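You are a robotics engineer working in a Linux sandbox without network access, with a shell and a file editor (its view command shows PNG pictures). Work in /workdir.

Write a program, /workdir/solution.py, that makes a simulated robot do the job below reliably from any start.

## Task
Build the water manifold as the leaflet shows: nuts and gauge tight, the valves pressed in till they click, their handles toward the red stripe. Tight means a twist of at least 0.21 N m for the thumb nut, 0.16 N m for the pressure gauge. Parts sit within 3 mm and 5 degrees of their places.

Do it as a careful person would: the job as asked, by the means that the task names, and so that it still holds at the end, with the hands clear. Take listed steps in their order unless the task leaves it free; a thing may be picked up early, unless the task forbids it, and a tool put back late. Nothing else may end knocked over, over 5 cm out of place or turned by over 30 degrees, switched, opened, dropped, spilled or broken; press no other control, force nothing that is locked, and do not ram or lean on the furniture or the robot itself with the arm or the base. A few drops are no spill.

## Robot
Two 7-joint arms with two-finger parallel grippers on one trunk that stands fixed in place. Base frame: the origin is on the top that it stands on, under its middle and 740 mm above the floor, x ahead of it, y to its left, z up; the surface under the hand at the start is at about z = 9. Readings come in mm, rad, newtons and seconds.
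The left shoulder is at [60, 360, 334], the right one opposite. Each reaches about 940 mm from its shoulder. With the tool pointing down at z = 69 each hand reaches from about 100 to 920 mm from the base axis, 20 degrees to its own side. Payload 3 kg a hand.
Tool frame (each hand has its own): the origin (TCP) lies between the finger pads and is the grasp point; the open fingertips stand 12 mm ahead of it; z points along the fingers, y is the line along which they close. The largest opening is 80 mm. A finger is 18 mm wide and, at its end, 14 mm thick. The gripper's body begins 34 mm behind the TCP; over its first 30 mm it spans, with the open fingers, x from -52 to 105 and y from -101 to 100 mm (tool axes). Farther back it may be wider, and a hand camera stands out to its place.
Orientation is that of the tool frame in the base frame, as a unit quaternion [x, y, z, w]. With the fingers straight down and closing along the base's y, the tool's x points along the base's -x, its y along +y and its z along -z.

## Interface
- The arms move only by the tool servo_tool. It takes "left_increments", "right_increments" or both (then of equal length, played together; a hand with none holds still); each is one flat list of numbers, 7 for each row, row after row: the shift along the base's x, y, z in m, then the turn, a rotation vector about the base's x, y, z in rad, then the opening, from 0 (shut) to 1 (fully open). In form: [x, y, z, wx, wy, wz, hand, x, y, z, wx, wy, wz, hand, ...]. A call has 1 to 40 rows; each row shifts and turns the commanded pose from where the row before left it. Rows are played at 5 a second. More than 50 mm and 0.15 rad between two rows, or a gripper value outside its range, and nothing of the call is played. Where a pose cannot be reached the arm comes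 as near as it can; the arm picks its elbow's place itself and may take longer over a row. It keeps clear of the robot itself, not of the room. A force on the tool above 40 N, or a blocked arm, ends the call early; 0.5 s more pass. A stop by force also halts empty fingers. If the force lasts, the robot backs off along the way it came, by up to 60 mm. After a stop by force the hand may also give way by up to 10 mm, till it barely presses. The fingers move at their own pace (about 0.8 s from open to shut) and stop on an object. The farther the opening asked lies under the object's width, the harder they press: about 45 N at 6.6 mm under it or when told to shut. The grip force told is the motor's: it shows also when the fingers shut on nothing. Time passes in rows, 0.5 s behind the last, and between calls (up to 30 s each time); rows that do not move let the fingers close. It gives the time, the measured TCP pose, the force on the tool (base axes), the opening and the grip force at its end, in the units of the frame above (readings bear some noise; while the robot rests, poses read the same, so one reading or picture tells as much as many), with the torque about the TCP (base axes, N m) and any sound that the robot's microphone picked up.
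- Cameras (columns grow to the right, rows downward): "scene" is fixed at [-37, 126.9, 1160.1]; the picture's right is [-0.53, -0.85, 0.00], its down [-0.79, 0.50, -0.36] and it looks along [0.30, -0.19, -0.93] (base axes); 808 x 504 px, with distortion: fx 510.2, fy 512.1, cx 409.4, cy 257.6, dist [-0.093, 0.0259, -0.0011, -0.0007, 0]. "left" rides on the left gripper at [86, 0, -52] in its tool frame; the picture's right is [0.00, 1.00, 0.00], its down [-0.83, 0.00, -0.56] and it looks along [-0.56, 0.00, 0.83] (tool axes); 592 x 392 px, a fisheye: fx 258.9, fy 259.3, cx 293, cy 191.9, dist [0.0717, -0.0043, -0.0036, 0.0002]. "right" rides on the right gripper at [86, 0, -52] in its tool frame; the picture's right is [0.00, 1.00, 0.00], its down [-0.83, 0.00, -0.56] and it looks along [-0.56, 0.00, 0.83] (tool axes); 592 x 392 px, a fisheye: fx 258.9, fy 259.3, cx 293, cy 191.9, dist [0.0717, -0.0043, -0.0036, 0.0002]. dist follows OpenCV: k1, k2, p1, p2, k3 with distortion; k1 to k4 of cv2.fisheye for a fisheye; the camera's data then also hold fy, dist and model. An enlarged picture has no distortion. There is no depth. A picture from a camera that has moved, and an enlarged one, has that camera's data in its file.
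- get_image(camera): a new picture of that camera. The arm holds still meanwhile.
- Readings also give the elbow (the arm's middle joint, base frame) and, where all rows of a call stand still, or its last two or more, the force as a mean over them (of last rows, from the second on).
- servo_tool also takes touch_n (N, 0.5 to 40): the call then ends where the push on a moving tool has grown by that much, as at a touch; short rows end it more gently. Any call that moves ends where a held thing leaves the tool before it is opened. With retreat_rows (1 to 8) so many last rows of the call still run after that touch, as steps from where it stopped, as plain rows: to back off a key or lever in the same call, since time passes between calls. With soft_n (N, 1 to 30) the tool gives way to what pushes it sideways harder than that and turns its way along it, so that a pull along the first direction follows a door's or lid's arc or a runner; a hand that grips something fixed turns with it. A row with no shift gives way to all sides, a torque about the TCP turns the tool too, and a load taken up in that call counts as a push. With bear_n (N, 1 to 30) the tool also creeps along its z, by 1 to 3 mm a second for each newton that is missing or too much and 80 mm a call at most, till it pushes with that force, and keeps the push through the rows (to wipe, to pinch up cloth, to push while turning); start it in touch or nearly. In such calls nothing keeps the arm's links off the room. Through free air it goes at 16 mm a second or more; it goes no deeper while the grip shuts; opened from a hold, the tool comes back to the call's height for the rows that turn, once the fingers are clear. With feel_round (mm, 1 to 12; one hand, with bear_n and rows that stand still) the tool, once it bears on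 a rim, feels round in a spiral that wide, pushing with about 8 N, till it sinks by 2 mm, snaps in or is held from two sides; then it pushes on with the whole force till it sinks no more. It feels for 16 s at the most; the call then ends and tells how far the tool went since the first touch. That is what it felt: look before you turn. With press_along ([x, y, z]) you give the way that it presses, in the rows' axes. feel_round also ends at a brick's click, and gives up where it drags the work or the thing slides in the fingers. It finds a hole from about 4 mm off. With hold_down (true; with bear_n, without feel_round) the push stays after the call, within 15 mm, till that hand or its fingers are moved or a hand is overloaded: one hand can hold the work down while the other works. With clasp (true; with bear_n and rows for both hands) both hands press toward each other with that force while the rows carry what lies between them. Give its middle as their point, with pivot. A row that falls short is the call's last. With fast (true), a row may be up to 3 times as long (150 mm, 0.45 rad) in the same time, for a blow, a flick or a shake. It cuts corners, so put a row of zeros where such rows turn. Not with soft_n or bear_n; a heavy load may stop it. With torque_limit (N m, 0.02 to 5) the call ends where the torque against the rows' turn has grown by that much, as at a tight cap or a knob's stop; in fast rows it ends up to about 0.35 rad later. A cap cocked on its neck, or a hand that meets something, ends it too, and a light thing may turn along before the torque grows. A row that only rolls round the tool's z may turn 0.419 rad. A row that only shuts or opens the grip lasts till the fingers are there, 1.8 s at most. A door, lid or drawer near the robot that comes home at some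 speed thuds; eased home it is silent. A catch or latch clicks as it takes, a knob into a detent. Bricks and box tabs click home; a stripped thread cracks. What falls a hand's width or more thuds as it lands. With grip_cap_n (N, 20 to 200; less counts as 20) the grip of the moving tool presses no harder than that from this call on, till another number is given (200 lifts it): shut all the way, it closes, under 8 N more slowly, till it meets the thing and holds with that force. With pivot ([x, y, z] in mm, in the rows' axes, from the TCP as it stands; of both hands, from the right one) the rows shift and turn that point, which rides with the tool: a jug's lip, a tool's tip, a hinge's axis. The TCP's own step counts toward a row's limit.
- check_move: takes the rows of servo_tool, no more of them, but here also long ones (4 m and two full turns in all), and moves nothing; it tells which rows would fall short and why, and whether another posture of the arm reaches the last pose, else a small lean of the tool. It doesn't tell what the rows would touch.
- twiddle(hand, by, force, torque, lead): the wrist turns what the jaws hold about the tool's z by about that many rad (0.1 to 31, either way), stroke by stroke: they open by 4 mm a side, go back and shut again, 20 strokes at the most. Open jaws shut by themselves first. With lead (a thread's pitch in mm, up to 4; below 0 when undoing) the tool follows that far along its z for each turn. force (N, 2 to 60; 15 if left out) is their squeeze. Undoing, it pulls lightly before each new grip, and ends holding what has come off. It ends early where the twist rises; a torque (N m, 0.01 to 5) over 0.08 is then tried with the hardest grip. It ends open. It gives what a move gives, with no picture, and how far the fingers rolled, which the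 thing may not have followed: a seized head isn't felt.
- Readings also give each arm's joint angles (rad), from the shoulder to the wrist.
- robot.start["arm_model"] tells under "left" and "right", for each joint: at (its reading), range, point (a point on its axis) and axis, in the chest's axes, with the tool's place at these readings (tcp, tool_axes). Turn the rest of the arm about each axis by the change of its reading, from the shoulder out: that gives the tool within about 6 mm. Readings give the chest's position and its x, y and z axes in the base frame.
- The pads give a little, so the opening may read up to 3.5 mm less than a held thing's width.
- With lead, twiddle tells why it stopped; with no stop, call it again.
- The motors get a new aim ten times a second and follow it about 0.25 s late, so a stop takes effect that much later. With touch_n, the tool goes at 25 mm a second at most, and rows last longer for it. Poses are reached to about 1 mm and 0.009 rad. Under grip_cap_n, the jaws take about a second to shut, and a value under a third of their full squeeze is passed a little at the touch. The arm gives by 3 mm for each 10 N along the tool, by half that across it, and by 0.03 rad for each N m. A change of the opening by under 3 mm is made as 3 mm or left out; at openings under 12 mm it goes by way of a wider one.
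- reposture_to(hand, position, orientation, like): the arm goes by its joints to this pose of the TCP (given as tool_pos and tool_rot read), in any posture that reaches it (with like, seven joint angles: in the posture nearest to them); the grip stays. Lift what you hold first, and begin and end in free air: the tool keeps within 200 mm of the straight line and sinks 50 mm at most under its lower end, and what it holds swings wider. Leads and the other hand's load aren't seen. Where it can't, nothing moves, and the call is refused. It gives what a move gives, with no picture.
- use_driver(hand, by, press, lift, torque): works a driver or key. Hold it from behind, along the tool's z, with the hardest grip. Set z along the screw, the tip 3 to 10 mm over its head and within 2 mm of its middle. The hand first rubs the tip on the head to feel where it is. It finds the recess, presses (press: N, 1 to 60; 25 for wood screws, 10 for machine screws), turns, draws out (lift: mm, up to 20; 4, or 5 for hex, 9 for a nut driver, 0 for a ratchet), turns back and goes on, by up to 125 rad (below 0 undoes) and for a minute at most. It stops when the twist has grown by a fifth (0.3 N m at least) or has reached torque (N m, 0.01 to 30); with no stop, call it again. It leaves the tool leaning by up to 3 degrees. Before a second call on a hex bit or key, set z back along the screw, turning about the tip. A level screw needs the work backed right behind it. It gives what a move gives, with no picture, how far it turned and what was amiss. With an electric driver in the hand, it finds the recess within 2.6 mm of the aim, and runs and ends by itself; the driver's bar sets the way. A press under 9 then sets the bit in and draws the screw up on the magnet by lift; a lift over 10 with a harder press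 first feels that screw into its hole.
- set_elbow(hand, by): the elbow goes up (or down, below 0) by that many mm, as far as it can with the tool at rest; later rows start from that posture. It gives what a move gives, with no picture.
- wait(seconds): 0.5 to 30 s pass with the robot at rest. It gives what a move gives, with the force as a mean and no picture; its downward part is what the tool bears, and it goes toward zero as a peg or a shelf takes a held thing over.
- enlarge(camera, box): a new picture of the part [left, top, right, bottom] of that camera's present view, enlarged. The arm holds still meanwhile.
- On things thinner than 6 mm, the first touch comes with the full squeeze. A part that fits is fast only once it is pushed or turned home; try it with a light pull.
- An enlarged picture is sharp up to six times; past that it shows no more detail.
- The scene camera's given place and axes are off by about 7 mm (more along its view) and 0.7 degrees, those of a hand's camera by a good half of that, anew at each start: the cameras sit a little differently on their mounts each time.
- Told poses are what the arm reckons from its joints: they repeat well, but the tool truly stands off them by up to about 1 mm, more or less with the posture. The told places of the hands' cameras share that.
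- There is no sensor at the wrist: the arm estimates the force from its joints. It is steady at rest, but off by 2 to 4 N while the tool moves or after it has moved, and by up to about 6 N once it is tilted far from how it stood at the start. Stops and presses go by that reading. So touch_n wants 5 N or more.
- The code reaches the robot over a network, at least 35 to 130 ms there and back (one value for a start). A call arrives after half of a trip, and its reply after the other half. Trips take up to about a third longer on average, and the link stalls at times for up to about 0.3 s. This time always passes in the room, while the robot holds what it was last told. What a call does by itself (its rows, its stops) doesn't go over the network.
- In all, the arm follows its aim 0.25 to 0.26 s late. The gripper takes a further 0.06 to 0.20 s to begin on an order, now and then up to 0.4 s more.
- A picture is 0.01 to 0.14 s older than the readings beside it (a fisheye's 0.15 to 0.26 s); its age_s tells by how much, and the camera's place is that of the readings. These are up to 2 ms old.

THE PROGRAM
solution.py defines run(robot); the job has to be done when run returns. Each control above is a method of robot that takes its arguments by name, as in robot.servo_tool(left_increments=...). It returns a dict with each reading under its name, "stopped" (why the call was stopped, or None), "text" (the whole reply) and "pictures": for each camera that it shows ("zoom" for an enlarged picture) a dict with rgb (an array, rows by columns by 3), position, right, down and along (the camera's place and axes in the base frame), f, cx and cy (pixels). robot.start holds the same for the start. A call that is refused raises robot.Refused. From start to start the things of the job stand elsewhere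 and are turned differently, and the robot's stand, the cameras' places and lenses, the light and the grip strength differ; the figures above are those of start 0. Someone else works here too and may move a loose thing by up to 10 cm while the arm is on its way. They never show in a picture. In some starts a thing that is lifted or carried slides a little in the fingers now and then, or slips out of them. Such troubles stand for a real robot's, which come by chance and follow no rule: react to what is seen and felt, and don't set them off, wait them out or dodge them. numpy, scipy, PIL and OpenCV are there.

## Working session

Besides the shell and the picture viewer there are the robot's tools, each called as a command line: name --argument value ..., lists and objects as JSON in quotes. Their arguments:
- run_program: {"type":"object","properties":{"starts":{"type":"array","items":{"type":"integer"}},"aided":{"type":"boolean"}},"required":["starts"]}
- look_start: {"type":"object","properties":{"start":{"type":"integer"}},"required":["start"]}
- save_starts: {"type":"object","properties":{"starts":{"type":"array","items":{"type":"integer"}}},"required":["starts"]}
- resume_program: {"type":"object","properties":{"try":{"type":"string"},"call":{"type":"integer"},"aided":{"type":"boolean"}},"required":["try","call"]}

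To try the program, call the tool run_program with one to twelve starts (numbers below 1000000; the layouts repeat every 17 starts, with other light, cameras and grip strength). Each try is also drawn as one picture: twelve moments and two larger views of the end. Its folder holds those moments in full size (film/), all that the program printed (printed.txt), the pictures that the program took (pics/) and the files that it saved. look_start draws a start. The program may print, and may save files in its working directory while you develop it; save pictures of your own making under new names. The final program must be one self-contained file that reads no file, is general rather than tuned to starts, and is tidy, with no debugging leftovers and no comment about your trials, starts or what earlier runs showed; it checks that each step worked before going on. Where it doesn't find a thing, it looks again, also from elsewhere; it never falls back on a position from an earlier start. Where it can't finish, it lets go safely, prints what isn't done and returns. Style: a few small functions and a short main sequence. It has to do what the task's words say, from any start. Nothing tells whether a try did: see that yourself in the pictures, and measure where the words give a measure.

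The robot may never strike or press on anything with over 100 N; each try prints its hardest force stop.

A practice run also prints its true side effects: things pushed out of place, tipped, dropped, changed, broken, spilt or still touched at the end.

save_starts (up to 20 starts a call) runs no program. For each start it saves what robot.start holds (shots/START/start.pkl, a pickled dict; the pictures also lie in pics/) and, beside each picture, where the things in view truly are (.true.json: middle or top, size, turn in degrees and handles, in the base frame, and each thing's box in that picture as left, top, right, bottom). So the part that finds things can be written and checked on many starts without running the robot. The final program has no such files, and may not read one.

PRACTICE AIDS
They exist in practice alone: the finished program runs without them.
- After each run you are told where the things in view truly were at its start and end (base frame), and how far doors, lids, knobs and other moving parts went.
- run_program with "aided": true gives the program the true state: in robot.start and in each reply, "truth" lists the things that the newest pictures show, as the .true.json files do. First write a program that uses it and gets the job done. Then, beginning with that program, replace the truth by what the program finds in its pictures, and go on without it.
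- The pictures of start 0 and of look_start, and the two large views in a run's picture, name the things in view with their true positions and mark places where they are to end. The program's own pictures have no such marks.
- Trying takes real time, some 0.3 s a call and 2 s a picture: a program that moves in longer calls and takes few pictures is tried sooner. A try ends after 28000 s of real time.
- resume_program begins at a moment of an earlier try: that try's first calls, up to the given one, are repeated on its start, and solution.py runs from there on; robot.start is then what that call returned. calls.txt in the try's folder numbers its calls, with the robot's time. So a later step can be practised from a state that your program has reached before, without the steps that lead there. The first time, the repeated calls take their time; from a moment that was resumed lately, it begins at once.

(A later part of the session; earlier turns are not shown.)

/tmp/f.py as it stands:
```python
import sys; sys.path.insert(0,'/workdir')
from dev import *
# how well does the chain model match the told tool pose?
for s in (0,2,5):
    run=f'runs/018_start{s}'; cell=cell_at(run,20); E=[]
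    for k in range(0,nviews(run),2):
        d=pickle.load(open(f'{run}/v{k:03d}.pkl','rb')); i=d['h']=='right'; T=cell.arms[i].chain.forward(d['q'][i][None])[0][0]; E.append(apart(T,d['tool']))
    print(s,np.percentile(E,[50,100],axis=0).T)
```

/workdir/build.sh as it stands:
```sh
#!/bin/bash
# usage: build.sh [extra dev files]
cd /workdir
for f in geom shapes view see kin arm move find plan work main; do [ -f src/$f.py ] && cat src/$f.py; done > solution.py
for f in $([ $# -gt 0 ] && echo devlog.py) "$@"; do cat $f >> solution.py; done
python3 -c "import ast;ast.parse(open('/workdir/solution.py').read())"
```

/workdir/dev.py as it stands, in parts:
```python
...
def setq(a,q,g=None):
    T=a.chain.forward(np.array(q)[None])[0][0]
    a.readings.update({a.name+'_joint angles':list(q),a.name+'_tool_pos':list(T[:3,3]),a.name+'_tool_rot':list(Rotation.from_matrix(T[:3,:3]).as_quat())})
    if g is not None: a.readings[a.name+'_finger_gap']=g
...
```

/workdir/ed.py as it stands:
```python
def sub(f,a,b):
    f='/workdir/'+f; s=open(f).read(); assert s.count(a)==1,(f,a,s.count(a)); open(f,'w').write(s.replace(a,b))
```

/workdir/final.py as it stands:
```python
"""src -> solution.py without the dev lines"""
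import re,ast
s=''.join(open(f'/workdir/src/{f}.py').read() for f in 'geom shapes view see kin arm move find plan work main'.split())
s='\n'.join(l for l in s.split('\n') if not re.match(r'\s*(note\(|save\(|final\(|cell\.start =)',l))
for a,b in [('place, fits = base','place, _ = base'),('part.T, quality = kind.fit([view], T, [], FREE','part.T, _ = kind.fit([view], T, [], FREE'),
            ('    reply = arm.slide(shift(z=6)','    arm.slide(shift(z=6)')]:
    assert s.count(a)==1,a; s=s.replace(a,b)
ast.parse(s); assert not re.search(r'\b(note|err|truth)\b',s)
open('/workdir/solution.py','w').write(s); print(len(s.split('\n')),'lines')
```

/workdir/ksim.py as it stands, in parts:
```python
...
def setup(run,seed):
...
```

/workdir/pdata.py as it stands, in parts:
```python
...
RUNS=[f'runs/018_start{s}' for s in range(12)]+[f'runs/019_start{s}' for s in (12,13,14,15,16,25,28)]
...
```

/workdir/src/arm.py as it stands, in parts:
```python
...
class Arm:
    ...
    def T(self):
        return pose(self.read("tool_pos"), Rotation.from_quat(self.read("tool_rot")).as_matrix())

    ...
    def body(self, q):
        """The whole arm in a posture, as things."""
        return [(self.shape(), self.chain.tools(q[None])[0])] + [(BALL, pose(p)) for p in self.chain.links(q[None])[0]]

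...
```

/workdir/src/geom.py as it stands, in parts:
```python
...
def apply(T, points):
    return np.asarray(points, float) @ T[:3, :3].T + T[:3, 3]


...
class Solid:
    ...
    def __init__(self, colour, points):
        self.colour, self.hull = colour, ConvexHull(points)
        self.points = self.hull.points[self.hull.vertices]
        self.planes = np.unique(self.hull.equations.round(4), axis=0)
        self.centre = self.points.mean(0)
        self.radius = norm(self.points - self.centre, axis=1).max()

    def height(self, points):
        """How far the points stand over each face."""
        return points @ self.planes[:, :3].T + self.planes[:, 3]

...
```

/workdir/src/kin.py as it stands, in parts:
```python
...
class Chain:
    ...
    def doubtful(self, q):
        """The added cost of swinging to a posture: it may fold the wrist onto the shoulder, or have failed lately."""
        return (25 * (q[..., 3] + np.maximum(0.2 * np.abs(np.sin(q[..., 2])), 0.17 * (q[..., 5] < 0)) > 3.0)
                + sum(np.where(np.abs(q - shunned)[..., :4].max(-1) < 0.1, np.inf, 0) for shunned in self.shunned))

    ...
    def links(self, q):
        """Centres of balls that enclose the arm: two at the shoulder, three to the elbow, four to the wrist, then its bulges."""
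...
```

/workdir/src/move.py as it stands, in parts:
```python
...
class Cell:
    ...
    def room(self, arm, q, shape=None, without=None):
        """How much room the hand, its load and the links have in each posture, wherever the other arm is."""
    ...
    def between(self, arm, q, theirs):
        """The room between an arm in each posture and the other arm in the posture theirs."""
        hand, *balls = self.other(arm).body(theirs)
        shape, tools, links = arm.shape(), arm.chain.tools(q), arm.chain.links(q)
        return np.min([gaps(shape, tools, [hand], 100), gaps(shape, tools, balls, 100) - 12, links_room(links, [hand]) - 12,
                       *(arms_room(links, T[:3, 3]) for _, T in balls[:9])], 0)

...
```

```bash
sleep 570; cat /tmp/ks0.txt
```

```text
1 0 153s swings 164 noway 0 ref 0 short 0 []
0 0 198s swings 168 noway 4 ref 0 short 0 ['5:nut h2 ', '7:blue valve h2 ', '12:red valve h2 ']
2 0 128s swings 155 noway 0 ref 0 short 0 ['10:red valve h2 ']
3 0 143s swings 165 noway 0 ref 0 short 1 ['7:blue valve h2 ', '8:blue valve h2 ']
5 0 125s swings 180 noway 1 ref 0 short 1 ['8:blue valve h2 ', "12:red valve h1 ['n its place']"]
4 0 227s swings 148 noway 10 ref 0 short 0 []
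6 0 99s swings 153 noway 0 ref 0 short 0 ['12:red valve h2 ']
7 0 158s swings 173 noway 1 ref 0 short 0 ['3:strap h2 ', '12:red valve h2 ']
8 0 152s swings 199 noway 0 ref 0 short 0 ['5:nut h2 ', '6:gauge h1 ', '10:red valve h2 ', '12:red valve h2 ']
9 0 124s swings 188 noway 1 ref 0 short 0 ['2:strap h2 ', '9:blue valve h2 ']
10 0 101s swings 176 noway 0 ref 0 short 0 ['10:red valve h2 ']
11 0 94s swings 159 noway 0 ref 0 short 0 []
12 0 112s swings 183 noway 0 ref 0 short 0 ['6:gauge h1 ', "10:red valve h1 ['n its place']"]
13 0 125s swings 195 noway 1 ref 0 short 0 ["8:blue valve h1 ['n its place']", '10:red valve h2 ', '12:red valve h2 ']
14 0 103s swings 156 noway 0 ref 0 short 0 ['5:nut h2 ', '6:gauge h1 ']
15 0 104s swings 146 noway 0 ref 0 short 1 []
```

```bash
cd /workdir; sleep 30; tail -1 /tmp/ks0.txt; grep -h "NOWAY\|EXHAUS" /tmp/ksim_4_0.txt /tmp/ksim_0_0.txt /tmp/ksim_{5,7,9,13}_0.txt| sed 's/  */ /g' | cut -c1-330
```

```text
15 0 104s swings 146 noway 0 ref 0 short 1 []
NOWAY the right arm has no free way first_that_works rooms [19.89 10.78] from [ 266.01 -187.07 497.51] to [ 306.75 -359.97 622.41] q [ 0. -0.8 0. 2. 0. 1.94 0. ] other [ 0.88 0.23 0.22 2.13 -0.52 0.96 -0.97] A: |o |f B: |o |f 
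NOWAY the right arm has no free way first_that_works rooms [19.89 10.78] from [ 266.01 -187.07 497.51] to [ 328.86 -359.88 497.51] q [ 0. -0.9 0. 2.4 0. 1.64 -1.5 ] other [ 0.88 0.23 0.22 2.13 -0.52 0.96 -0.97] A: |o |f B: |o |f 
NOWAY the right arm has no room there first_that_works rooms [19.89 10.78] from [ 266.01 -187.07 497.51] to [ 306.71 -359.87 622.41] q [ 0. -0.8 0. 2. 0. 1.94 -1.5 ] other [ 0.88 0.23 0.22 2.13 -0.52 0.96 -0.97] A: |o |f B: |o |f 
NOWAY the right arm has no room there first_that_works rooms [19.89 10.78] from [ 266.01 -187.07 497.51] to [ 328.89 -359.97 497.51] q [ 0. -0.9 0. 2.4 0. 1.64 0. ] other [ 0.88 0.23 0.22 2.13 -0.52 0.96 -0.97] A: |o |f B: |o |f 
EXHAUSTED park 4
NOWAY the left arm has no room there travel rooms [ 4.07 -8.82] from [ 354.08 -100.48 200.44] to [ 256.49 -405.98 160.31] q [1.1 0.99 0.25 1.03 0.19 1.09 1.61] other [ 0.7 -0.9 0. 2.4 0. 1.64 0. ] A: |o |f B: |o |f L14-other0:6 L14-other1:6 L13-other2:3
NOWAY the right arm has no free way first_that_works rooms [19.89 17.4 ] from [ 266.01 -187.07 497.51] to [ 273.71 -236.55 622.41] q [ 0.52 -0.8 0. 2. 0. 1.94 0. ] other [ 0.88 0.23 0.22 2.13 -0.52 0.96 -0.97] A: |o |f B: |o |f 
NOWAY the right arm has no free way first_that_works rooms [19.89 12.77] from [ 266.01 -187.07 497.51] to [ 324.82 -313.27 497.51] q [ 0.17 -0.9 0. 2.4 0. 1.64 0. ] other [ 0.88 0.23 0.22 2.13 -0.52 0.96 -0.97] A: |o |f B: |o |f 
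NOWAY the right arm has no free way first_that_works rooms [19.89 19.89] from [ 266.01 -187.07 497.51] to [ 249.04 -201.3 622.41] q [ 0.7 -0.8 0. 2. 0. 1.94 0. ] other [ 0.88 0.23 0.22 2.13 -0.52 0.96 -0.97] A: |o |f B: |o |f 
NOWAY the right arm has no free way first_that_works rooms [19.89 15. ] from [ 266.01 -187.07 497.51] to [ 312.63 -267.9 497.51] q [ 0.35 -0.9 0. 2.4 0. 1.64 -1.5 ] other [ 0.88 0.23 0.22 2.13 -0.52 0.96 -0.97] A: |o |f B: |o |f 
EXHAUSTED park 4
NOWAY the right arm has no room there first_that_works rooms [67.11 42.39] from [516.49 97.16 161.2 ] to [ 249.04 -201.3 622.41] q [ 0.7 -0.8 0. 2. 0. 1.94 0. ] other [-0.7 -0.5 0. 2.4 0. 1.24 -1.5 ] A: |o |f B: |o |f 
NOWAY the right arm has no free way first_that_works rooms [34.88 11.69] from [ 218.56 -171. 622.34] to [ 196.36 -734.97 397.76] q [-1.22 -0.5 0. 2.4 0. 1.24 0. ] other [ 0.98 0.27 0.32 2.28 0. 0.46 -0.54] A: |o |f B: |o |f 
NOWAY the right arm has no free way first_that_works rooms [34.88 21.53] from [ 218.56 -171. 622.34] to [ 144.34 -592.06 622.34] q [-1.22 -0.8 0. 2. 0. 1.94 0. ] other [ 0.98 0.27 0.32 2.28 0. 0.46 -0.54] A: |o |f B: |o |f 
NOWAY the right arm has no room there first_that_works rooms [34.88 11.69] from [ 218.56 -171. 622.34] to [ 196.37 -734.96 397.76] q [-1.22 -0.5 0. 2.4 0. 1.24 -1.5 ] other [ 0.98 0.27 0.32 2.28 0. 0.46 -0.54] A: |o |f B: |o |f 
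NOWAY the right arm has no room there first_that_works rooms [34.88 21.53] from [ 218.56 -171. 622.34] to [ 144.34 -592.05 622.34] q [-1.22 -0.8 0. 2. 0. 1.94 -1.5 ] other [ 0.98 0.27 0.32 2.28 0. 0.46 -0.54] A: |o |f B: |o |f 
EXHAUSTED park 4
NOWAY the left arm has no room there travel rooms [ 57.44 -55.98] from [458.85 359.9 397.88] to [ 213.01 -242.21 164.75] q [ 1.06 0.45 0.3 1.91 -0.28 0.84 -1.09] other [-0.35 -0.5 0. 2.4 0. 1.24 0. ] A: |o |f B: |o |f h2-BALL0:10.2 h5-BALL0:0.5 links[8 1] 172
NOWAY the right arm has no free way first_that_works rooms [38.26 17.98] from [ 232.88 -154.16 497.5 ] to [ 324.68 -406.87 497.5 ] q [-0.17 -0.9 0. 2.4 0. 1.64 -1.5 ] other [ 0.83 0.16 0.33 2.58 -0.13 0.41 -0.98] A: |o |f B: |o |f 
NOWAY the right arm has no room there travel rooms [ 28.95 -28.37] from [384.53 289.59 164.88] to [338.43 294.81 209.17] q [ 1.12 0.6 0.16 1.56 -0.56 0.98 -1.45] other [-0.87 -0.5 0. 2.4 0. 1.24 -1.5 ] A: |o |f B: |o |f links[8 1] 186
NOWAY the right arm has no room there travel rooms [28.95 0.47] from [239.16 145.67 165.25] to [205.18 168.04 209.19] q [ 1.15 0.24 0.26 2.08 -0.48 1.04 -0.87] other [-1.57 -0.5 0. 2.4 0. 1.24 -1.5 ] A: |o |f B: |o |f h2-BALL0:12.5 h5-BALL0:14.9 h5-BALL0:15.3
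```

```bash
cd /workdir && export OMP_NUM_THREADS=1 OPENBLAS_NUM_THREADS=1 && tail -1 /tmp/ks0.txt; grep -n -B6 -A12 -m1 NOWAY /tmp/ksim_4_0.txt | sed 's/  */ /g' | cut -c1-100; cat > a_.py <<'E'
from ksim import *
run=[r for r in RUNS[:17] if r.endswith('start4')][0]
c=setup(run,0); L,R=c.arms
print(c.plate.T[:3,3],L.chain.point[1],R.chain.point[1])
setq(L,[0.88,0.23,0.22,2.13,-0.52,0.96,-0.97],40); print(L.T)
q=np.array([[0,-.8,0,2,0,1.94,0],[.7,-.9,0,2.4,0,1.64,0]]); setq(R,q[1],40)
print(c.room(R,q),c.between(R,q,L.q))
hand,*balls=L.body(L.q); links=R.chain.links(q)
for s in hand[0]: print(s.height(apply(inv(hand[1]),links)).max(2).round())
E
python3 a_.py
```

```text
16 0 133s swings 193 noway 0 ref 0 short 0 ['6:gauge h1 ', '8:blue valve h2 ', '10:red valve h2 ', '11:red valve h2 ', '12:red valve h2 ']
51-hold gauge [-0. 0. 0.] [ 0. -0. -0.] q 1.00 
52-hold gauge [-0. 0. 0.] [0. 0. 0.] q 1.00 
53-aim [0. 0. 0.] q 1.00
54-hold gauge [-0. 0. 0.] [0. 0. 0.] q 1.00 
55-aim [0. 0. 0.] q 1.00
56-left [0. 0. 1.5]
57:NOWAY the right arm has no free way first_that_works rooms [19.89 10.78] from [ 266.01 -187.07 49
58-NOWAY the right arm has no free way first_that_works rooms [19.89 10.78] from [ 266.01 -187.07 49
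59-NOWAY the right arm has no room there first_that_works rooms [19.89 10.78] from [ 266.01 -187.07 
60-NOWAY the right arm has no room there first_that_works rooms [19.89 10.78] from [ 266.01 -187.07 
61-EXHAUSTED park 4
62-NOWAY the left arm has no room there travel rooms [ 4.07 -8.82] from [ 354.08 -100.48 200.44] to 
63-NOWAY the right arm has no free way first_that_works rooms [19.89 17.4 ] from [ 266.01 -187.07 49
64-NOWAY the right arm has no free way first_that_works rooms [19.89 12.77] from [ 266.01 -187.07 49
65-NOWAY the right arm has no free way first_that_works rooms [19.89 19.89] from [ 266.01 -187.07 49
66-NOWAY the right arm has no free way first_that_works rooms [19.89 15. ] from [ 266.01 -187.07 497
67-EXHAUSTED park 4
68-pick blue valve right 27 [0. 4. 4.5] [ 0. -1. 0.] [ 0. 0. -1.]
69-last look [0. 0. 0.] [ 0. 0. -0.] q 1.00 
[340.39  10.19  -0.16] [ 60.07 360.09 334.  ] [  59.93 -359.91  334.  ]
[[  0.69   0.67   0.28 355.83]
 [  0.62  -0.74   0.25 -98.57]
 [  0.37  -0.    -0.93 200.26]
 [  0.     0.     0.     1.  ]]
[42.34 88.  ] [12.4  21.68]
[[340. 249. 329. 437. 544. 571. 598. 626. 653. 627. 407. 556. 531. 633. 633. 637.]
 [297. 292. 332. 443. 553. 543. 533. 524. 514. 479. 411. 554. 552. 594. 544. 513.]]
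[[340. 249. 329. 437. 544. 571. 598. 626. 653. 627. 407. 556. 531. 633. 633. 637.]
 [297. 292. 332. 443. 553. 543. 533. 524. 514. 479. 411. 554. 552. 594. 544. 513.]]
[[314. 226. 267. 311. 418. 445. 472. 500. 527. 501. 322. 430. 405. 507. 507. 511.]
 [276. 273. 281. 317. 427. 417. 407. 398. 388. 353. 351. 428. 426. 468. 418. 387.]]
[[112.  92. 192. 296. 401. 442. 483. 524. 565. 551. 260. 407. 394. 508. 537. 557.]
 [103. 102. 191. 294. 397. 405. 413. 422. 430. 411. 255. 397. 396. 463. 443. 430.]]
[[354. 262. 376. 454. 533. 505. 532. 560. 587. 561. 461. 564. 502. 567. 567. 571.]
 [311. 306. 393. 492. 591. 515. 467. 458. 448. 413. 501. 593. 589. 528. 478. 447.]]
[[315. 228. 271. 285. 318. 345. 372. 400. 427. 401. 328. 330. 305. 407. 407. 411.]
 [278. 275. 283. 312. 342. 317. 307. 298. 288. 253. 355. 350. 353. 368. 318. 287.]]
```

```bash
cd /workdir && export OMP_NUM_THREADS=1 OPENBLAS_NUM_THREADS=1 && cat > a_.py <<'E'
from ed import sub
sub('src/geom.py','''        self.planes = np.unique(self.hull.equations.round(4), axis=0)
''','''        bounds = [(*way, -(self.points @ way).max()) for way in (X, Y, Z, -X, -Y, -Z)]
        self.planes = np.unique(np.vstack([self.hull.equations, bounds]).round(4), axis=0)
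''')
E
python3 a_.py; timeout 570 python3 ksim.py 0 0 4 9 13; grep -h "NOWAY\|EXHAUS" /tmp/ksim_{0,4,9,13}_0.txt| sed 's/  */ /g' | cut -c1-330
```

```text
4 0 123s swings 142 noway 0 ref 0 short 0 []
0 0 146s swings 164 noway 0 ref 0 short 0 ['5:nut h2 ', '7:blue valve h2 ', '12:red valve h2 ']
9 0 117s swings 177 noway 0 ref 0 short 0 ['2:strap h2 ', '9:blue valve h2 ']
13 0 197s swings 179 noway 8 ref 0 short 0 ["8:blue valve h1 ['n its place']", '10:red valve h2 ', '12:red valve h2 ']
NOWAY the left arm has no room there park rooms [ 12.58 -47.35] from [ 207.5 -258.7 160.29] to [ 364.53 -214.37 223.82] q [0.93 0.51 0.1 1.63 0.24 1.18 0.72] other [ 0.52 -0.9 0. 2.4 0. 1.64 -1.5 ] A: |o |f B: |o |f L15-other1:-35
NOWAY the right arm has no free way first_that_works rooms [14.5 14.5] from [ 292.87 -225.57 497.62] to [ 273.68 -236.65 622.49] q [ 0.52 -0.8 0. 2. 0. 1.94 -1.5 ] other [1.18 0.61 0.1 1.63 0.24 1.18 0.72] A: |o |f B: |o |f 
NOWAY the left arm has no free way first_that_works rooms [55.93 32.79] from [ 60.27 758.97 397.76] to [344.05 739.57 473.78] q [ 0.35 -0.35 -1.2 1.8 0. 1.69 -1.5 ] other [ 0.75 0.01 0.57 2.47 -0.65 0.51 -1.7 ] A: |o |f B: |o |f 
NOWAY the left arm has no free way first_that_works rooms [55.93 24.54] from [ 60.27 758.97 397.76] to [453.08 290.61 397.76] q [ 0.17 -0.5 0. 2.4 0. 1.24 -1.5 ] other [ 0.75 0.01 0.57 2.47 -0.65 0.51 -1.7 ] A: |o |f B: |o |f 
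NOWAY the left arm has no free way first_that_works rooms [55.93 42.84] from [ 60.27 758.97 397.76] to [249.2 201.27 622.32] q [ 0.7 -0.8 0. 2. 0. 1.94 -1.5 ] other [ 0.75 0.01 0.57 2.47 -0.65 0.51 -1.7 ] A: |o |f B: |o |f 
NOWAY the left arm has no room there first_that_works rooms [55.93 32.79] from [ 60.27 758.97 397.76] to [344.01 739.59 473.77] q [ 0.35 -0.35 -1.2 1.8 0. 1.69 0. ] other [ 0.75 0.01 0.57 2.47 -0.65 0.51 -1.7 ] A: |o |f B: |o |f 
EXHAUSTED park 4
NOWAY the left arm has no room there first_that_works rooms [88. 33.19] from [ 60.27 758.97 397.76] to [344.05 739.57 473.78] q [ 0.35 -0.35 -1.2 1.8 0. 1.69 -1.5 ] other [0.78 0.29 0.24 2.01 0.27 0.99 0.81] A: |o |f B: |o |f 
NOWAY the left arm has no room there first_that_works rooms [88. 33.23] from [ 60.27 758.97 397.76] to [344.01 739.59 473.77] q [ 0.35 -0.35 -1.2 1.8 0. 1.69 0. ] other [0.78 0.29 0.24 2.01 0.27 0.99 0.81] A: |o |f B: |o |f 
```

```bash
cd /workdir && export OMP_NUM_THREADS=1 OPENBLAS_NUM_THREADS=1 && grep -n -B4 -A14 -m1 "left arm has no free" /tmp/ksim_13_0.txt | sed 's/  */ /g' | cut -c1-100; cat > a_.py <<'E'
from ksim import *
run=[r for r in RUNS[:17] if r.endswith('start13')][0]
c=setup(run,0); L,R=c.arms
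print(c.plate.T[:3,3],c.fixtures[2][1][:3,3])
setq(R,[0.75,0.01,0.57,2.47,-0.65,0.51,-1.7],40); print(R.T)
q=np.linspace([-1.57,-.5,0,2.4,0,1.24,-1.5],[0.17,-.5,0,2.4,0,1.24,-1.5],12); setq(L,q[0],40)
print(c.room(L,q),c.between(L,q,R.q),L.chain.doubtful(q))
E
python3 a_.py
```

```text
123-aim [0. 0. 0.] q 1.00
124-hold red valve [ 0. -0. 0.] [ 0. -0. 0.] q 1.00 
125-aim [0. 0. 0.] q 1.00
126-left [ 0. -0. 4.]
127:NOWAY the left arm has no free way first_that_works rooms [55.93 32.79] from [ 60.27 758.97 397.
128-NOWAY the left arm has no free way first_that_works rooms [55.93 24.54] from [ 60.27 758.97 397.
129-NOWAY the left arm has no free way first_that_works rooms [55.93 42.84] from [ 60.27 758.97 397.
130-NOWAY the left arm has no room there first_that_works rooms [55.93 32.79] from [ 60.27 758.97 39
131-EXHAUSTED park 4
132-NOWAY the left arm has no room there first_that_works rooms [88. 33.19] from [ 60.27 758.97 397.
133-NOWAY the left arm has no room there first_that_works rooms [88. 33.23] from [ 60.27 758.97 397.
134-pick red valve right 47 [ 6. 7.73 46.07] [ 0. -0.97 -0.26] [ 0.16 0.2 -0.97]
135-last look [0. 0. 0.] [-0. -0. -0.] q 1.00 
136-hold red valve [-0. 0. 0.] [-0. -0. 0.] q 1.00 
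137-meet 15 [-0.27 -1. 0.64] [0.07 0.25 0.97] [[ 0.28 0.96 0.07]
138- [419.67 5.27 165.68]]
139-hold red valve [ 0. 0. -0.] [ 0. -0. -0.] q 1.00 
140-taker sees [-0. -0. 0.] [-0. -0. -0.] q 1.00 
141-hold red valve [-0. 0. 0.] [ 0. 0. -0.] q 1.00 
[290.25 110.     0.25] [  60.6  -41.1 1149.5]
[[  0.85   0.41   0.34 200.01]
 [  0.38  -0.91   0.15 129.52]
 [  0.37   0.    -0.93 209.38]
 [  0.     0.     0.     1.  ]]
[88.   88.   88.   88.   64.06 57.33 57.33 57.33 57.34 57.35 57.35 57.37] [54.38 44.01 34.68 26.61 20.02 15.05 11.84 10.47 10.97 13.33 17.49 23.35] [0 0 0 0 0 0 0 0 0 0 0 0]
```

```bash
cd /workdir && ./build.sh none.py && cp -r src bak/src_m; cat none.py
```

```text
(no output)
```

run_program --starts '[115,116,118,120,122,123,126,127,128,129,130,131]'

```text
start 115: the program ran to its end; ended at 1980 s after 749 calls; force stops 0; side effects: none; picture: runs/037_start115/film.png
truly, at the start (base frame, mm): hot water manifold middle [312.0, 451.0, 23.0], turned 2.0 degrees; cold water manifold middle [423.0, 373.0, 23.0], turned -3.0 degrees; clamp strap middle [309.0, 565.0, 9.0], turned 175.0 degrees; clamp strap middle [555.0, 570.0, 9.0], turned 159.0 degrees; hot outlet valve middle [486.0, -16.0, 12.0], turned -90.0 degrees; hot outlet valve middle [153.0, 176.0, 12.0], turned -128.0 degrees; hot outlet valve middle [122.0, -14.0, 12.0], turned -11.0 degrees; cold outlet valve middle [103.0, -136.0, 12.0], turned -48.0 degrees; cold outlet valve middle [174.0, -241.0, 12.0], turned -95.0 degrees; cold outlet valve middle [251.0, -102.0, 32.0], turned -5.0 degrees; thumb nut middle [424.0, -244.0, 30.0], turned -100.0 degrees; thumb nut middle [328.0, -243.0, 30.0], turned -70.0 degrees; pressure gauge middle [416.0, 104.0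, 21.0], turned -152.0 degrees; manifold leaflet middle [635.0, 57.0, 133.0], turned -90.0 degrees
truly, at the end (base frame, mm): hot water manifold middle [245.0, 123.0, 49.0], turned -90.0 degrees; cold water manifold middle [335.0, 123.0, 49.0], turned -90.0 degrees; clamp strap middle [290.0, 245.0, 55.0], turned 90.0 degrees; clamp strap middle [291.0, -25.0, 55.0], turned -90.0 degrees; hot outlet valve middle [239.0, 146.0, 91.0], turned -90.0 degrees; hot outlet valve middle [239.0, 90.0, 91.0], turned -90.0 degrees; hot outlet valve middle [239.0, 202.0, 91.0], turned -90.0 degrees; cold outlet valve middle [329.0, 146.0, 91.0], turned -91.0 degrees; cold outlet valve middle [329.0, 202.0, 91.0], turned -90.0 degrees; cold outlet valve middle [329.0, 90.0, 90.0], turned -90.0 degrees; thumb nut middle [290.0, 245.0, 73.0], turned -69.0 degrees; thumb nut middle [290.0, -25.0, 73.0], turned -141.0 degrees; pressure gauge middle [335.0, 27.0, 85.0], turned 142.0 degrees; manifold leaflet middle [635.0, 57.0, 133.0], turned -90.0 degrees
Trouble: the blue valve was not where the fingers went
The manifold is built.

start 116: the program ran to its end; ended at 1785 s after 723 calls; force stops 0; side effects: none; picture: runs/037_start116/film.png
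truly, at the start (base frame, mm): hot water manifold middle [518.0, 50.0, 23.0], turned -84.0 degrees; cold water manifold middle [231.0, 171.0, 23.0], turned 3.0 degrees; clamp strap middle [515.0, 279.0, 9.0], turned 89.0 degrees; clamp strap middle [327.0, 380.0, 9.0], turned -139.0 degrees; hot outlet valve middle [418.0, -585.0, 12.0], turned -35.0 degrees; hot outlet valve middle [220.0, -521.0, 12.0], turned 41.0 degrees; hot outlet valve middle [546.0, -201.0, 12.0], turned 95.0 degrees; cold outlet valve middle [656.0, -515.0, 12.0], turned 39.0 degrees; cold outlet valve middle [597.0, -350.0, 12.0], turned -98.0 degrees; cold outlet valve middle [468.0, -216.0, 12.0], turned 108.0 degrees; thumb nut middle [403.0, -369.0, 30.0], turned -73.0 degrees; thumb nut middle [470.0, -418.0, 30.0], turned -75.0 degrees; pressure gauge middle [256.0, -362.0, 21.0], turned -81.0 degrees; manifold leaflet middle [701.0, -68.0, 133.0], turned -86.0 degrees
truly, at the end (base frame, mm): hot water manifold middle [295.0, -77.0, 49.0], turned -90.0 degrees; cold water manifold middle [386.0, -78.0, 49.0], turned -90.0 degrees; clamp strap middle [339.0, -225.0, 55.0], turned -90.0 degrees; clamp strap middle [340.0, 45.0, 55.0], turned -90.0 degrees; hot outlet valve middle [289.0, 2.0, 91.0], turned -90.0 degrees; hot outlet valve middle [289.0, -54.0, 91.0], turned -90.0 degrees; hot outlet valve middle [290.0, -110.0, 91.0], turned -90.0 degrees; cold outlet valve middle [380.0, -55.0, 90.0], turned -90.0 degrees; cold outlet valve middle [380.0, -110.0, 90.0], turned -91.0 degrees; cold outlet valve middle [380.0, 2.0, 90.0], turned -90.0 degrees; thumb nut middle [340.0, -225.0, 73.0], turned 35.0 degrees; thumb nut middle [340.0, 45.0, 73.0], turned -80.0 degrees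; pressure gauge middle [385.0, -174.0, 85.0], turned -50.0 degrees
The manifold is built.

start 118: the program ran to its end; ended at 2095 s after 875 calls; force stops 0; side effects: none; picture: runs/037_start118/film.png
truly, at the start (base frame, mm): hot water manifold middle [446.0, 551.0, 23.0], turned 5.0 degrees; cold water manifold middle [323.0, 462.0, 23.0], turned -177.0 degrees; clamp strap middle [351.0, 761.0, 9.0], turned -3.0 degrees; clamp strap middle [633.0, 669.0, 9.0], turned -134.0 degrees; hot outlet valve middle [163.0, 72.0, 12.0], turned -54.0 degrees; hot outlet valve middle [159.0, -41.0, 12.0], turned -87.0 degrees; cold outlet valve middle [253.0, -279.0, 12.0], turned -133.0 degrees; cold outlet valve middle [485.0, 32.0, 12.0], turned 23.0 degrees; cold outlet valve middle [359.0, -319.0, 12.0], turned 167.0 degrees; thumb nut middle [407.0, -70.0, 30.0], turned -78.0 degrees; thumb nut middle [398.0, -169.0, 30.0], turned -96.0 degrees; pressure gauge middle [528.0, 165.0, 21.0], turned 67.0 degrees; manifold leaflet middle [662.0, 190.0, 133.0], turned -96.0 degrees
truly, at the end (base frame, mm): hot water manifold middle [295.0, 223.0, 49.0], turned -90.0 degrees; cold water manifold middle [385.0, 224.0, 49.0], turned -90.0 degrees; clamp strap middle [340.0, 345.0, 55.0], turned -90.0 degrees; clamp strap middle [341.0, 75.0, 55.0], turned 90.0 degrees; hot outlet valve middle [289.0, 303.0, 91.0], turned -90.0 degrees; hot outlet valve middle [289.0, 246.0, 91.0], turned -90.0 degrees; hot outlet valve middle [289.0, 190.0, 91.0], turned -90.0 degrees; cold outlet valve middle [380.0, 247.0, 91.0], turned -90.0 degrees; cold outlet valve middle [380.0, 303.0, 91.0], turned -90.0 degrees; cold outlet valve middle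 [380.0, 191.0, 91.0], turned -90.0 degrees; thumb nut middle [340.0, 75.0, 73.0], turned -143.0 degrees; thumb nut middle [340.0, 345.0, 73.0], turned -136.0 degrees; pressure gauge middle [386.0, 128.0, 85.0], turned -95.0 degrees
Trouble: the blue valve did not sit in its place
Trouble: the blue valve did not sit in its place
Trouble: the blue valve did not sit in its place
Trouble: the blue valve did not sit in its place
Trouble: the blue valve did not sit in its place
The manifold is built.

start 120: the program ran to its end; ended at 1911 s after 755 calls; force stops 0; side effects: none; picture: runs/037_start120/film.png
truly, at the start (base frame, mm): hot water manifold middle [360.0, 647.0, 23.0], turned 0.0 degrees; cold water manifold middle [318.0, 548.0, 23.0], turned 14.0 degrees; clamp strap middle [190.0, 751.0, 9.0], turned 112.0 degrees; clamp strap middle [545.0, 765.0, 9.0], turned 158.0 degrees; hot outlet valve middle [516.0, 364.0, 12.0], turned 178.0 degrees; hot outlet valve middle [621.0, -57.0, 12.0], turned 73.0 degrees; hot outlet valve middle [426.0, -238.0, 12.0], turned 82.0 degrees; cold outlet valve middle [103.0, -45.0, 12.0], turned -164.0 degrees; cold outlet valve middle [354.0, 100.0, 34.0], turned -97.0 degrees; cold outlet valve middle [501.0, 199.0, 12.0], turned 133.0 degrees; thumb nut middle [374.0, 2.0, 30.0], turned -113.0 degrees; thumb nut middle [421.0, -68.0, 30.0], turned -121.0 degrees; pressure gauge middle [555.0, -107.0, 21.0], turned 1.0 degrees; manifold leaflet middle [703.0, 399.0, 133.0], turned -90.0 degrees
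truly, at the end (base frame, mm): hot water manifold middle [295.0, 323.0, 49.0], turned -90.0 degrees; cold water manifold middle [385.0, 323.0, 49.0], turned -90.0 degrees; clamp strap middle [340.0, 445.0, 55.0], turned 90.0 degrees; clamp strap middle [340.0, 175.0, 55.0], turned 90.0 degrees; hot outlet valve middle [289.0, 291.0, 91.0], turned -90.0 degrees; hot outlet valve middle [289.0, 346.0, 91.0], turned -90.0 degrees; hot outlet valve middle [289.0, 402.0, 91.0], turned -91.0 degrees; cold outlet valve middle [379.0, 291.0, 91.0], turned -91.0 degrees; cold outlet valve middle [379.0, 402.0, 91.0], turned -90.0 degrees; cold outlet valve middle [379.0, 346.0, 91.0], turned -90.0 degrees; thumb nut middle [340.0, 175.0, 73.0], turned -128.0 degrees; thumb nut middle [340.0, 445.0, 73.0], turned 109.0 degrees; pressure gauge middle [385.0, 227.0, 85.0], turned 114.0 degrees; manifold leaflet middle [703.0, 399.0, 133.0], turned -90.0 degrees
Trouble: no way was found
Trouble: no way was found
Trouble: no way was found
Trouble: the red valve seems to have been moved
The manifold is built.

start 122: the program ran to its end; ended at 1849 s after 730 calls; force stops 0; side effects: none; picture: runs/037_start122/film.png
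truly, at the start (base frame, mm): hot water manifold middle [417.0, 397.0, 23.0], turned -165.0 degrees; cold water manifold middle [323.0, 279.0, 23.0], turned 177.0 degrees; clamp strap middle [255.0, 550.0, 9.0], turned 170.0 degrees; clamp strap middle [477.0, 553.0, 9.0], turned 118.0 degrees; hot outlet valve middle [491.0, -141.0, 12.0], turned 100.0 degrees; hot outlet valve middle [505.0, -382.0, 12.0], turned -90.0 degrees; hot outlet valve middle [578.0, -222.0, 12.0], turned 135.0 degrees; cold outlet valve middle [219.0, -421.0, 12.0], turned 30.0 degrees; cold outlet valve middle [357.0, -145.0, 34.0], turned -127.0 degrees; thumb nut middle [412.0, -245.0, 30.0], turned -91.0 degrees; thumb nut middle [425.0, -297.0, 30.0], turned -80.0 degrees; pressure gauge middle [474.0, 3.0, 21.0], turned -158.0 degrees; manifold leaflet middle [656.0, 58.0, 133.0], turned -90.0 degrees
truly, at the end (base frame, mm): hot water manifold middle [244.0, 73.0, 49.0], turned -90.0 degrees; cold water manifold middle [335.0, 73.0, 49.0], turned -90.0 degrees; clamp strap middle [290.0, 195.0, 55.0], turned 90.0 degrees; clamp strap middle [290.0, -74.0, 55.0], turned -90.0 degrees; hot outlet valve middle [239.0, 152.0, 91.0], turned -89.0 degrees; hot outlet valve middle [239.0, 40.0, 91.0], turned -90.0 degrees; hot outlet valve middle [239.0, 96.0, 91.0], turned -90.0 degrees; cold outlet valve middle [329.0, 152.0, 90.0], turned -90.0 degrees; cold outlet valve middle [329.0, 40.0, 90.0], turned -90.0 degrees; cold outlet valve middle [329.0, 96.0, 90.0], turned -90.0 degrees; thumb nut middle [290.0, -75.0, 73.0], turned -134.0 degrees; thumb nut middle [290.0, 195.0, 73.0], turned -63.0 degrees; pressure gauge middle [335.0, -23.0, 85.0], turned -164.0 degrees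; manifold leaflet middle [656.0, 58.0, 133.0], turned -90.0 degrees
Trouble: the red bar seems to have been moved
The manifold is built.

start 123: the program ran to its end; ended at 1763 s after 696 calls; force stops 0; side effects: none; picture: runs/037_start123/film.png
truly, at the start (base frame, mm): hot water manifold middle [451.0, 374.0, 23.0], turned -2.0 degrees; cold water manifold middle [336.0, 260.0, 23.0], turned 0.0 degrees; clamp strap middle [306.0, 496.0, 9.0], turned 101.0 degrees; clamp strap middle [616.0, 435.0, 9.0], turned 87.0 degrees; hot outlet valve middle [526.0, -131.0, 12.0], turned 173.0 degrees; hot outlet valve middle [524.0, -479.0, 12.0], turned -176.0 degrees; hot outlet valve middle [568.0, -258.0, 12.0], turned -172.0 degrees; cold outlet valve middle [223.0, -422.0, 12.0], turned 176.0 degrees; cold outlet valve middle [589.0, -358.0, 12.0], turned -57.0 degrees; cold outlet valve middle [513.0, 57.0, 12.0], turned -95.0 degrees; thumb nut middle [435.0, -294.0, 30.0], turned -128.0 degrees; thumb nut middle [448.0, -376.0, 30.0], turned -99.0 degrees; pressure gauge middle [389.0, -500.0, 21.0], turned -175.0 degrees; manifold leaflet middle [697.0, 18.0, 133.0], turned -88.0 degrees
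truly, at the end (base frame, mm): hot water manifold middle [295.0, 23.0, 49.0], turned -90.0 degrees; cold water manifold middle [386.0, 23.0, 49.0], turned -90.0 degrees; clamp strap middle [340.0, 145.0, 55.0], turned 91.0 degrees; clamp strap middle [341.0, -126.0, 55.0], turned -90.0 degrees; hot outlet valve middle [289.0, -10.0, 91.0], turned -90.0 degrees; hot outlet valve middle [289.0, 46.0, 91.0], turned -90.0 degrees; hot outlet valve middle [289.0, 102.0, 91.0], turned -90.0 degrees; cold outlet valve middle [380.0, 102.0, 90.0], turned -90.0 degrees; cold outlet valve middle [380.0, -10.0, 91.0], turned -90.0 degrees; cold outlet valve middle [380.0, 46.0, 91.0], turned -90.0 degrees; thumb nut middle [340.0, 145.0, 73.0], turned -120.0 degrees; thumb nut middle [340.0, -125.0, 73.0], turned -112.0 degrees; pressure gauge middle [386.0, -73.0, 85.0], turned -18.0 degrees
Trouble: the red valve did not sit in its place
The manifold is built.

start 126: the program ran to its end; ended at 1860 s after 728 calls; force stops 1, the hardest at 42 N; side effects: none; picture: runs/037_start126/film.png
truly, at the start (base frame, mm): hot water manifold middle [382.0, 345.0, 23.0], turned 0.0 degrees; cold water manifold middle [409.0, 262.0, 23.0], turned -4.0 degrees; clamp strap middle [126.0, 499.0, 9.0], turned 89.0 degrees; clamp strap middle [422.0, 490.0, 9.0], turned 153.0 degrees; hot outlet valve middle [674.0, -268.0, 12.0], turned 52.0 degrees; hot outlet valve middle [512.0, -58.0, 12.0], turned -122.0 degrees; hot outlet valve middle [108.0, -65.0, 12.0], turned -52.0 degrees; cold outlet valve middle [223.0, -291.0, 12.0], turned -170.0 degrees; cold outlet valve middle [346.0, -527.0, 12.0], turned 83.0 degrees; cold outlet valve middle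 [535.0, -182.0, 12.0], turned -18.0 degrees; thumb nut middle [408.0, -380.0, 30.0], turned -120.0 degrees; thumb nut middle [473.0, -334.0, 30.0], turned -84.0 degrees; pressure gauge middle [225.0, -52.0, 21.0], turned -162.0 degrees; manifold leaflet middle [713.0, 10.0, 133.0], turned -91.0 degrees
truly, at the end (base frame, mm): hot water manifold middle [295.0, 24.0, 49.0], turned -90.0 degrees; cold water manifold middle [385.0, 23.0, 49.0], turned -90.0 degrees; clamp strap middle [340.0, -124.0, 55.0], turned 89.0 degrees; clamp strap middle [341.0, 146.0, 55.0], turned 89.0 degrees; hot outlet valve middle [289.0, 103.0, 91.0], turned -91.0 degrees; hot outlet valve middle [290.0, 47.0, 91.0], turned -90.0 degrees; hot outlet valve middle [289.0, -9.0, 91.0], turned -90.0 degrees; cold outlet valve middle [379.0, 46.0, 90.0], turned -90.0 degrees; cold outlet valve middle [380.0, 101.0, 91.0], turned -90.0 degrees; cold outlet valve middle [379.0, -10.0, 91.0], turned -90.0 degrees; thumb nut middle [340.0, -125.0, 73.0], turned -155.0 degrees; thumb nut middle [340.0, 145.0, 73.0], turned -57.0 degrees; pressure gauge middle [385.0, -73.0, 85.0], turned -124.0 degrees
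The manifold is built.

start 127: the program ran to its end; ended at 2009 s after 796 calls; force stops 0; side effects: none; picture: runs/037_start127/film.png
truly, at the start (base frame, mm): hot water manifold middle [553.0, 268.0, 23.0], turned -8.0 degrees; cold water manifold middle [383.0, 165.0, 23.0], turned 3.0 degrees; clamp strap middle [211.0, 329.0, 9.0], turned -56.0 degrees; clamp strap middle [466.0, 397.0, 9.0], turned 100.0 degrees; hot outlet valve middle [503.0, -253.0, 12.0], turned -13.0 degrees; hot outlet valve middle [234.0, -316.0, 12.0], turned 52.0 degrees; cold outlet valve middle [235.0, -608.0, 12.0], turned 156.0 degrees; cold outlet valve middle [619.0, -502.0, 12.0], turned 67.0 degrees; cold outlet valve middle [119.0, -174.0, 12.0], turned -87.0 degrees; thumb nut middle [404.0, -422.0, 30.0], turned -100.0 degrees; thumb nut middle [469.0, -403.0, 30.0], turned -109.0 degrees; pressure gauge middle [157.0, -132.0, 21.0], turned -34.0 degrees; manifold leaflet middle [661.0, -108.0, 133.0], turned -79.0 degrees
truly, at the end (base frame, mm): hot water manifold middle [295.0, -77.0, 49.0], turned -90.0 degrees; cold water manifold middle [385.0, -78.0, 49.0], turned -90.0 degrees; clamp strap middle [341.0, 44.0, 55.0], turned -90.0 degrees; clamp strap middle [339.0, -226.0, 55.0], turned -90.0 degrees; hot outlet valve middle [289.0, -54.0, 91.0], turned -90.0 degrees; hot outlet valve middle [290.0, 2.0, 91.0], turned -90.0 degrees; hot outlet valve middle [289.0, -110.0, 91.0], turned -90.0 degrees; cold outlet valve middle [380.0, -55.0, 90.0], turned -90.0 degrees; cold outlet valve middle [380.0, 1.0, 90.0], turned -90.0 degrees; cold outlet valve middle [379.0, -111.0, 91.0], turned -90.0 degrees; thumb nut middle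 [340.0, -225.0, 73.0], turned -170.0 degrees; thumb nut middle [340.0, 45.0, 73.0], turned -34.0 degrees; pressure gauge middle [385.0, -174.0, 85.0], turned -76.0 degrees; manifold leaflet middle [661.0, -108.0, 133.0], turned -79.0 degrees
Trouble: the nut was not where the fingers went
The manifold is built.

start 128: the program ran to its end; ended at 2060 s after 807 calls; force stops 0; side effects: none; picture: runs/037_start128/film.png
truly, at the start (base frame, mm): hot water manifold middle [245.0, 680.0, 23.0], turned -6.0 degrees; cold water manifold middle [366.0, 575.0, 23.0], turned -3.0 degrees; clamp strap middle [513.0, 759.0, 9.0], turned -23.0 degrees; clamp strap middle [488.0, 343.0, 9.0], turned -168.0 degrees; hot outlet valve middle [583.0, -71.0, 12.0], turned -4.0 degrees; hot outlet valve middle [517.0, 173.0, 12.0], turned 166.0 degrees; hot outlet valve middle [163.0, -107.0, 12.0], turned 98.0 degrees; cold outlet valve middle [527.0, -198.0, 12.0], turned -63.0 degrees; cold outlet valve middle [185.0, -9.0, 12.0], turned 71.0 degrees; thumb nut middle [469.0, 9.0, 30.0], turned -91.0 degrees; thumb nut middle [382.0, -93.0, 30.0], turned -110.0 degrees; pressure gauge middle [229.0, 92.0, 21.0], turned 45.0 degrees; manifold leaflet middle [689.0, 304.0, 133.0], turned -88.0 degrees
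truly, at the end (base frame, mm): hot water manifold middle [295.0, 322.0, 49.0], turned -90.0 degrees; cold water manifold middle [385.0, 323.0, 49.0], turned -90.0 degrees; clamp strap middle [340.0, 175.0, 55.0], turned -90.0 degrees; clamp strap middle [340.0, 444.0, 55.0], turned -90.0 degrees; hot outlet valve middle [289.0, 402.0, 91.0], turned -90.0 degrees; hot outlet valve middle [289.0, 346.0, 91.0], turned -90.0 degrees; hot outlet valve middle [289.0, 290.0, 91.0], turned -90.0 degrees; cold outlet valve middle [379.0, 346.0, 91.0], turned -90.0 degrees; cold outlet valve middle [380.0, 290.0, 91.0], turned -90.0 degrees; cold outlet valve middle [379.0, 402.0, 91.0], turned -90.0 degrees; thumb nut middle [340.0, 445.0, 73.0], turned 130.0 degrees; thumb nut middle [340.0, 175.0, 73.0], turned -147.0 degrees; pressure gauge middle [385.0, 227.0, 85.0], turned 138.0 degrees; manifold leaflet middle [689.0, 304.0, 133.0], turned -88.0 degrees
Trouble: the red bar has slid in the fingers
Trouble: no way was found
Trouble: no way was found
Trouble: the gauge seems to have been moved
The manifold is built.

start 129: the program ran to its end; ended at 1879 s after 739 calls; force stops 0; side effects: none; picture: runs/037_start129/film.png
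truly, at the start (base frame, mm): hot water manifold middle [439.0, 570.0, 23.0], turned 2.0 degrees; cold water manifold middle [377.0, 449.0, 23.0], turned -14.0 degrees; clamp strap middle [478.0, 692.0, 9.0], turned 112.0 degrees; clamp strap middle [132.0, 692.0, 9.0], turned 84.0 degrees; hot outlet valve middle [163.0, 37.0, 12.0], turned -37.0 degrees; hot outlet valve middle [158.0, -88.0, 12.0], turned 49.0 degrees; hot outlet valve middle [208.0, -274.0, 12.0], turned -72.0 degrees; cold outlet valve middle [512.0, 37.0, 12.0], turned 49.0 degrees; cold outlet valve middle [651.0, -123.0, 12.0], turned -66.0 degrees; cold outlet valve middle [251.0, -91.0, 12.0], turned 61.0 degrees; thumb nut middle [462.0, -149.0, 30.0], turned -89.0 degrees; thumb nut middle [413.0, -196.0, 30.0], turned -84.0 degrees; pressure gauge middle [525.0, -263.0, 21.0], turned 18.0 degrees; manifold leaflet middle [682.0, 236.0, 133.0], turned -94.0 degrees
truly, at the end (base frame, mm): hot water manifold middle [295.0, 223.0, 49.0], turned -90.0 degrees; cold water manifold middle [385.0, 224.0, 49.0], turned -90.0 degrees; clamp strap middle [340.0, 345.0, 55.0], turned 90.0 degrees; clamp strap middle [340.0, 75.0, 55.0], turned 91.0 degrees; hot outlet valve middle [290.0, 302.0, 91.0], turned -90.0 degrees; hot outlet valve middle [290.0, 191.0, 91.0], turned -90.0 degrees; hot outlet valve middle [289.0, 247.0, 91.0], turned -90.0 degrees; cold outlet valve middle [379.0, 247.0, 91.0], turned -90.0 degrees; cold outlet valve middle [379.0, 192.0, 91.0], turned -91.0 degrees; cold outlet valve middle [380.0, 303.0, 91.0], turned -90.0 degrees; thumb nut middle [340.0, 345.0, 73.0], turned -86.0 degrees; thumb nut middle [340.0, 75.0, 73.0], turned -121.0 degrees; pressure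 gauge middle [385.0, 128.0, 85.0], turned -1.0 degrees; manifold leaflet middle [682.0, 236.0, 133.0], turned -94.0 degrees
Trouble: the gauge seems to have been moved
The manifold is built.

start 130: the program ran to its end; ended at 2170 s after 829 calls; force stops 0; side effects: none; picture: runs/037_start130/film.png
truly, at the start (base frame, mm): hot water manifold middle [203.0, 579.0, 23.0], turned 12.0 degrees; cold water manifold middle [530.0, 563.0, 23.0], turned -90.0 degrees; clamp strap middle [175.0, 693.0, 9.0], turned -100.0 degrees; clamp strap middle [388.0, 867.0, 9.0], turned 2.0 degrees; hot outlet valve middle [286.0, -196.0, 12.0], turned 13.0 degrees; hot outlet valve middle [413.0, 91.0, 28.0], turned -90.0 degrees; hot outlet valve middle [169.0, 70.0, 12.0], turned 73.0 degrees; cold outlet valve middle [402.0, -210.0, 12.0], turned -24.0 degrees; cold outlet valve middle [489.0, -165.0, 12.0], turned 155.0 degrees; cold outlet valve middle [277.0, 97.0, 12.0], turned 7.0 degrees; thumb nut middle [466.0, 11.0, 30.0], turned -72.0 degrees; thumb nut middle [486.0, -64.0, 30.0], turned -72.0 degrees; pressure gauge middle [572.0, -105.0, 21.0], turned -157.0 degrees; manifold leaflet middle [672.0, 323.0, 133.0], turned -91.0 degrees
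truly, at the end (base frame, mm): hot water manifold middle [295.0, 322.0, 49.0], turned -90.0 degrees; cold water manifold middle [385.0, 323.0, 49.0], turned -90.0 degrees; clamp strap middle [341.0, 445.0, 55.0], turned -90.0 degrees; clamp strap middle [340.0, 174.0, 55.0], turned -90.0 degrees; hot outlet valve middle [289.0, 402.0, 91.0], turned -90.0 degrees; hot outlet valve middle [289.0, 290.0, 91.0], turned -90.0 degrees; hot outlet valve middle [289.0, 346.0, 91.0], turned -90.0 degrees; cold outlet valve middle [379.0, 402.0, 91.0], turned -90.0 degrees; cold outlet valve middle [379.0, 346.0, 90.0], turned -90.0 degrees; cold outlet valve middle [379.0, 290.0, 91.0], turned -90.0 degrees; thumb nut middle [340.0, 445.0, 73.0], turned 163.0 degrees; thumb nut middle [340.0, 175.0, 73.0], turned -64.0 degrees; pressure gauge middle [385.0, 227.0, 85.0], turned -74.0 degrees; manifold leaflet middle [672.0, 323.0, 133.0], turned -91.0 degrees
Trouble: no way was found
Trouble: no way was found
Trouble: no way was found
Trouble: the red bar has slid in the fingers
Trouble: no way was found
Trouble: no way was found
Trouble: no way was found
Trouble: no way was found
Trouble: no way was found
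Trouble: no way was found
Trouble: no way was found
Trouble: no way was found
The manifold is built.

start 131: the program ran to its end; ended at 1993 s after 782 calls; force stops 0; side effects: none; picture: runs/037_start131/film.png
truly, at the start (base frame, mm): hot water manifold middle [491.0, 660.0, 23.0], turned 6.0 degrees; cold water manifold middle [269.0, 542.0, 23.0], turned 16.0 degrees; clamp strap middle [284.0, 852.0, 9.0], turned 111.0 degrees; clamp strap middle [497.0, 772.0, 9.0], turned -68.0 degrees; hot outlet valve middle [554.0, 186.0, 12.0], turned 171.0 degrees; hot outlet valve middle [598.0, -114.0, 12.0], turned 156.0 degrees; hot outlet valve middle [573.0, -12.0, 12.0], turned -143.0 degrees; cold outlet valve middle [102.0, 79.0, 12.0], turned -168.0 degrees; cold outlet valve middle [345.0, 95.0, 34.0], turned 43.0 degrees; cold outlet valve middle [204.0, -184.0, 12.0], turned 165.0 degrees; thumb nut middle [473.0, 10.0, 30.0], turned -56.0 degrees; thumb nut middle [463.0, -95.0, 30.0], turned -99.0 degrees; pressure gauge middle [260.0, 37.0, 21.0], turned 57.0 degrees; manifold leaflet middle [694.0, 287.0, 133.0], turned -89.0 degrees
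truly, at the end (base frame, mm): hot water manifold middle [296.0, 322.0, 49.0], turned -90.0 degrees; cold water manifold middle [385.0, 323.0, 49.0], turned -90.0 degrees; clamp strap middle [339.0, 445.0, 55.0], turned 90.0 degrees; clamp strap middle [341.0, 175.0, 55.0], turned -90.0 degrees; hot outlet valve middle [290.0, 401.0, 92.0], turned -91.0 degrees; hot outlet valve middle [290.0, 345.0, 91.0], turned -90.0 degrees; hot outlet valve middle [290.0, 289.0, 91.0], turned -90.0 degrees; cold outlet valve middle [380.0, 290.0, 91.0], turned -90.0 degrees; cold outlet valve middle [380.0, 346.0, 91.0], turned -90.0 degrees; cold outlet valve middle [380.0, 402.0, 91.0], turned -90.0 degrees; thumb nut middle [340.0, 445.0, 73.0], turned -179.0 degrees; thumb nut middle [340.0, 175.0, 73.0], turned -119.0 degrees; pressure gauge middle [386.0, 227.0, 85.0], turned 159.0 degrees
Trouble: the red bar seems to have been moved
Trouble: the red valve has slid in the fingers
The manifold is built.
```

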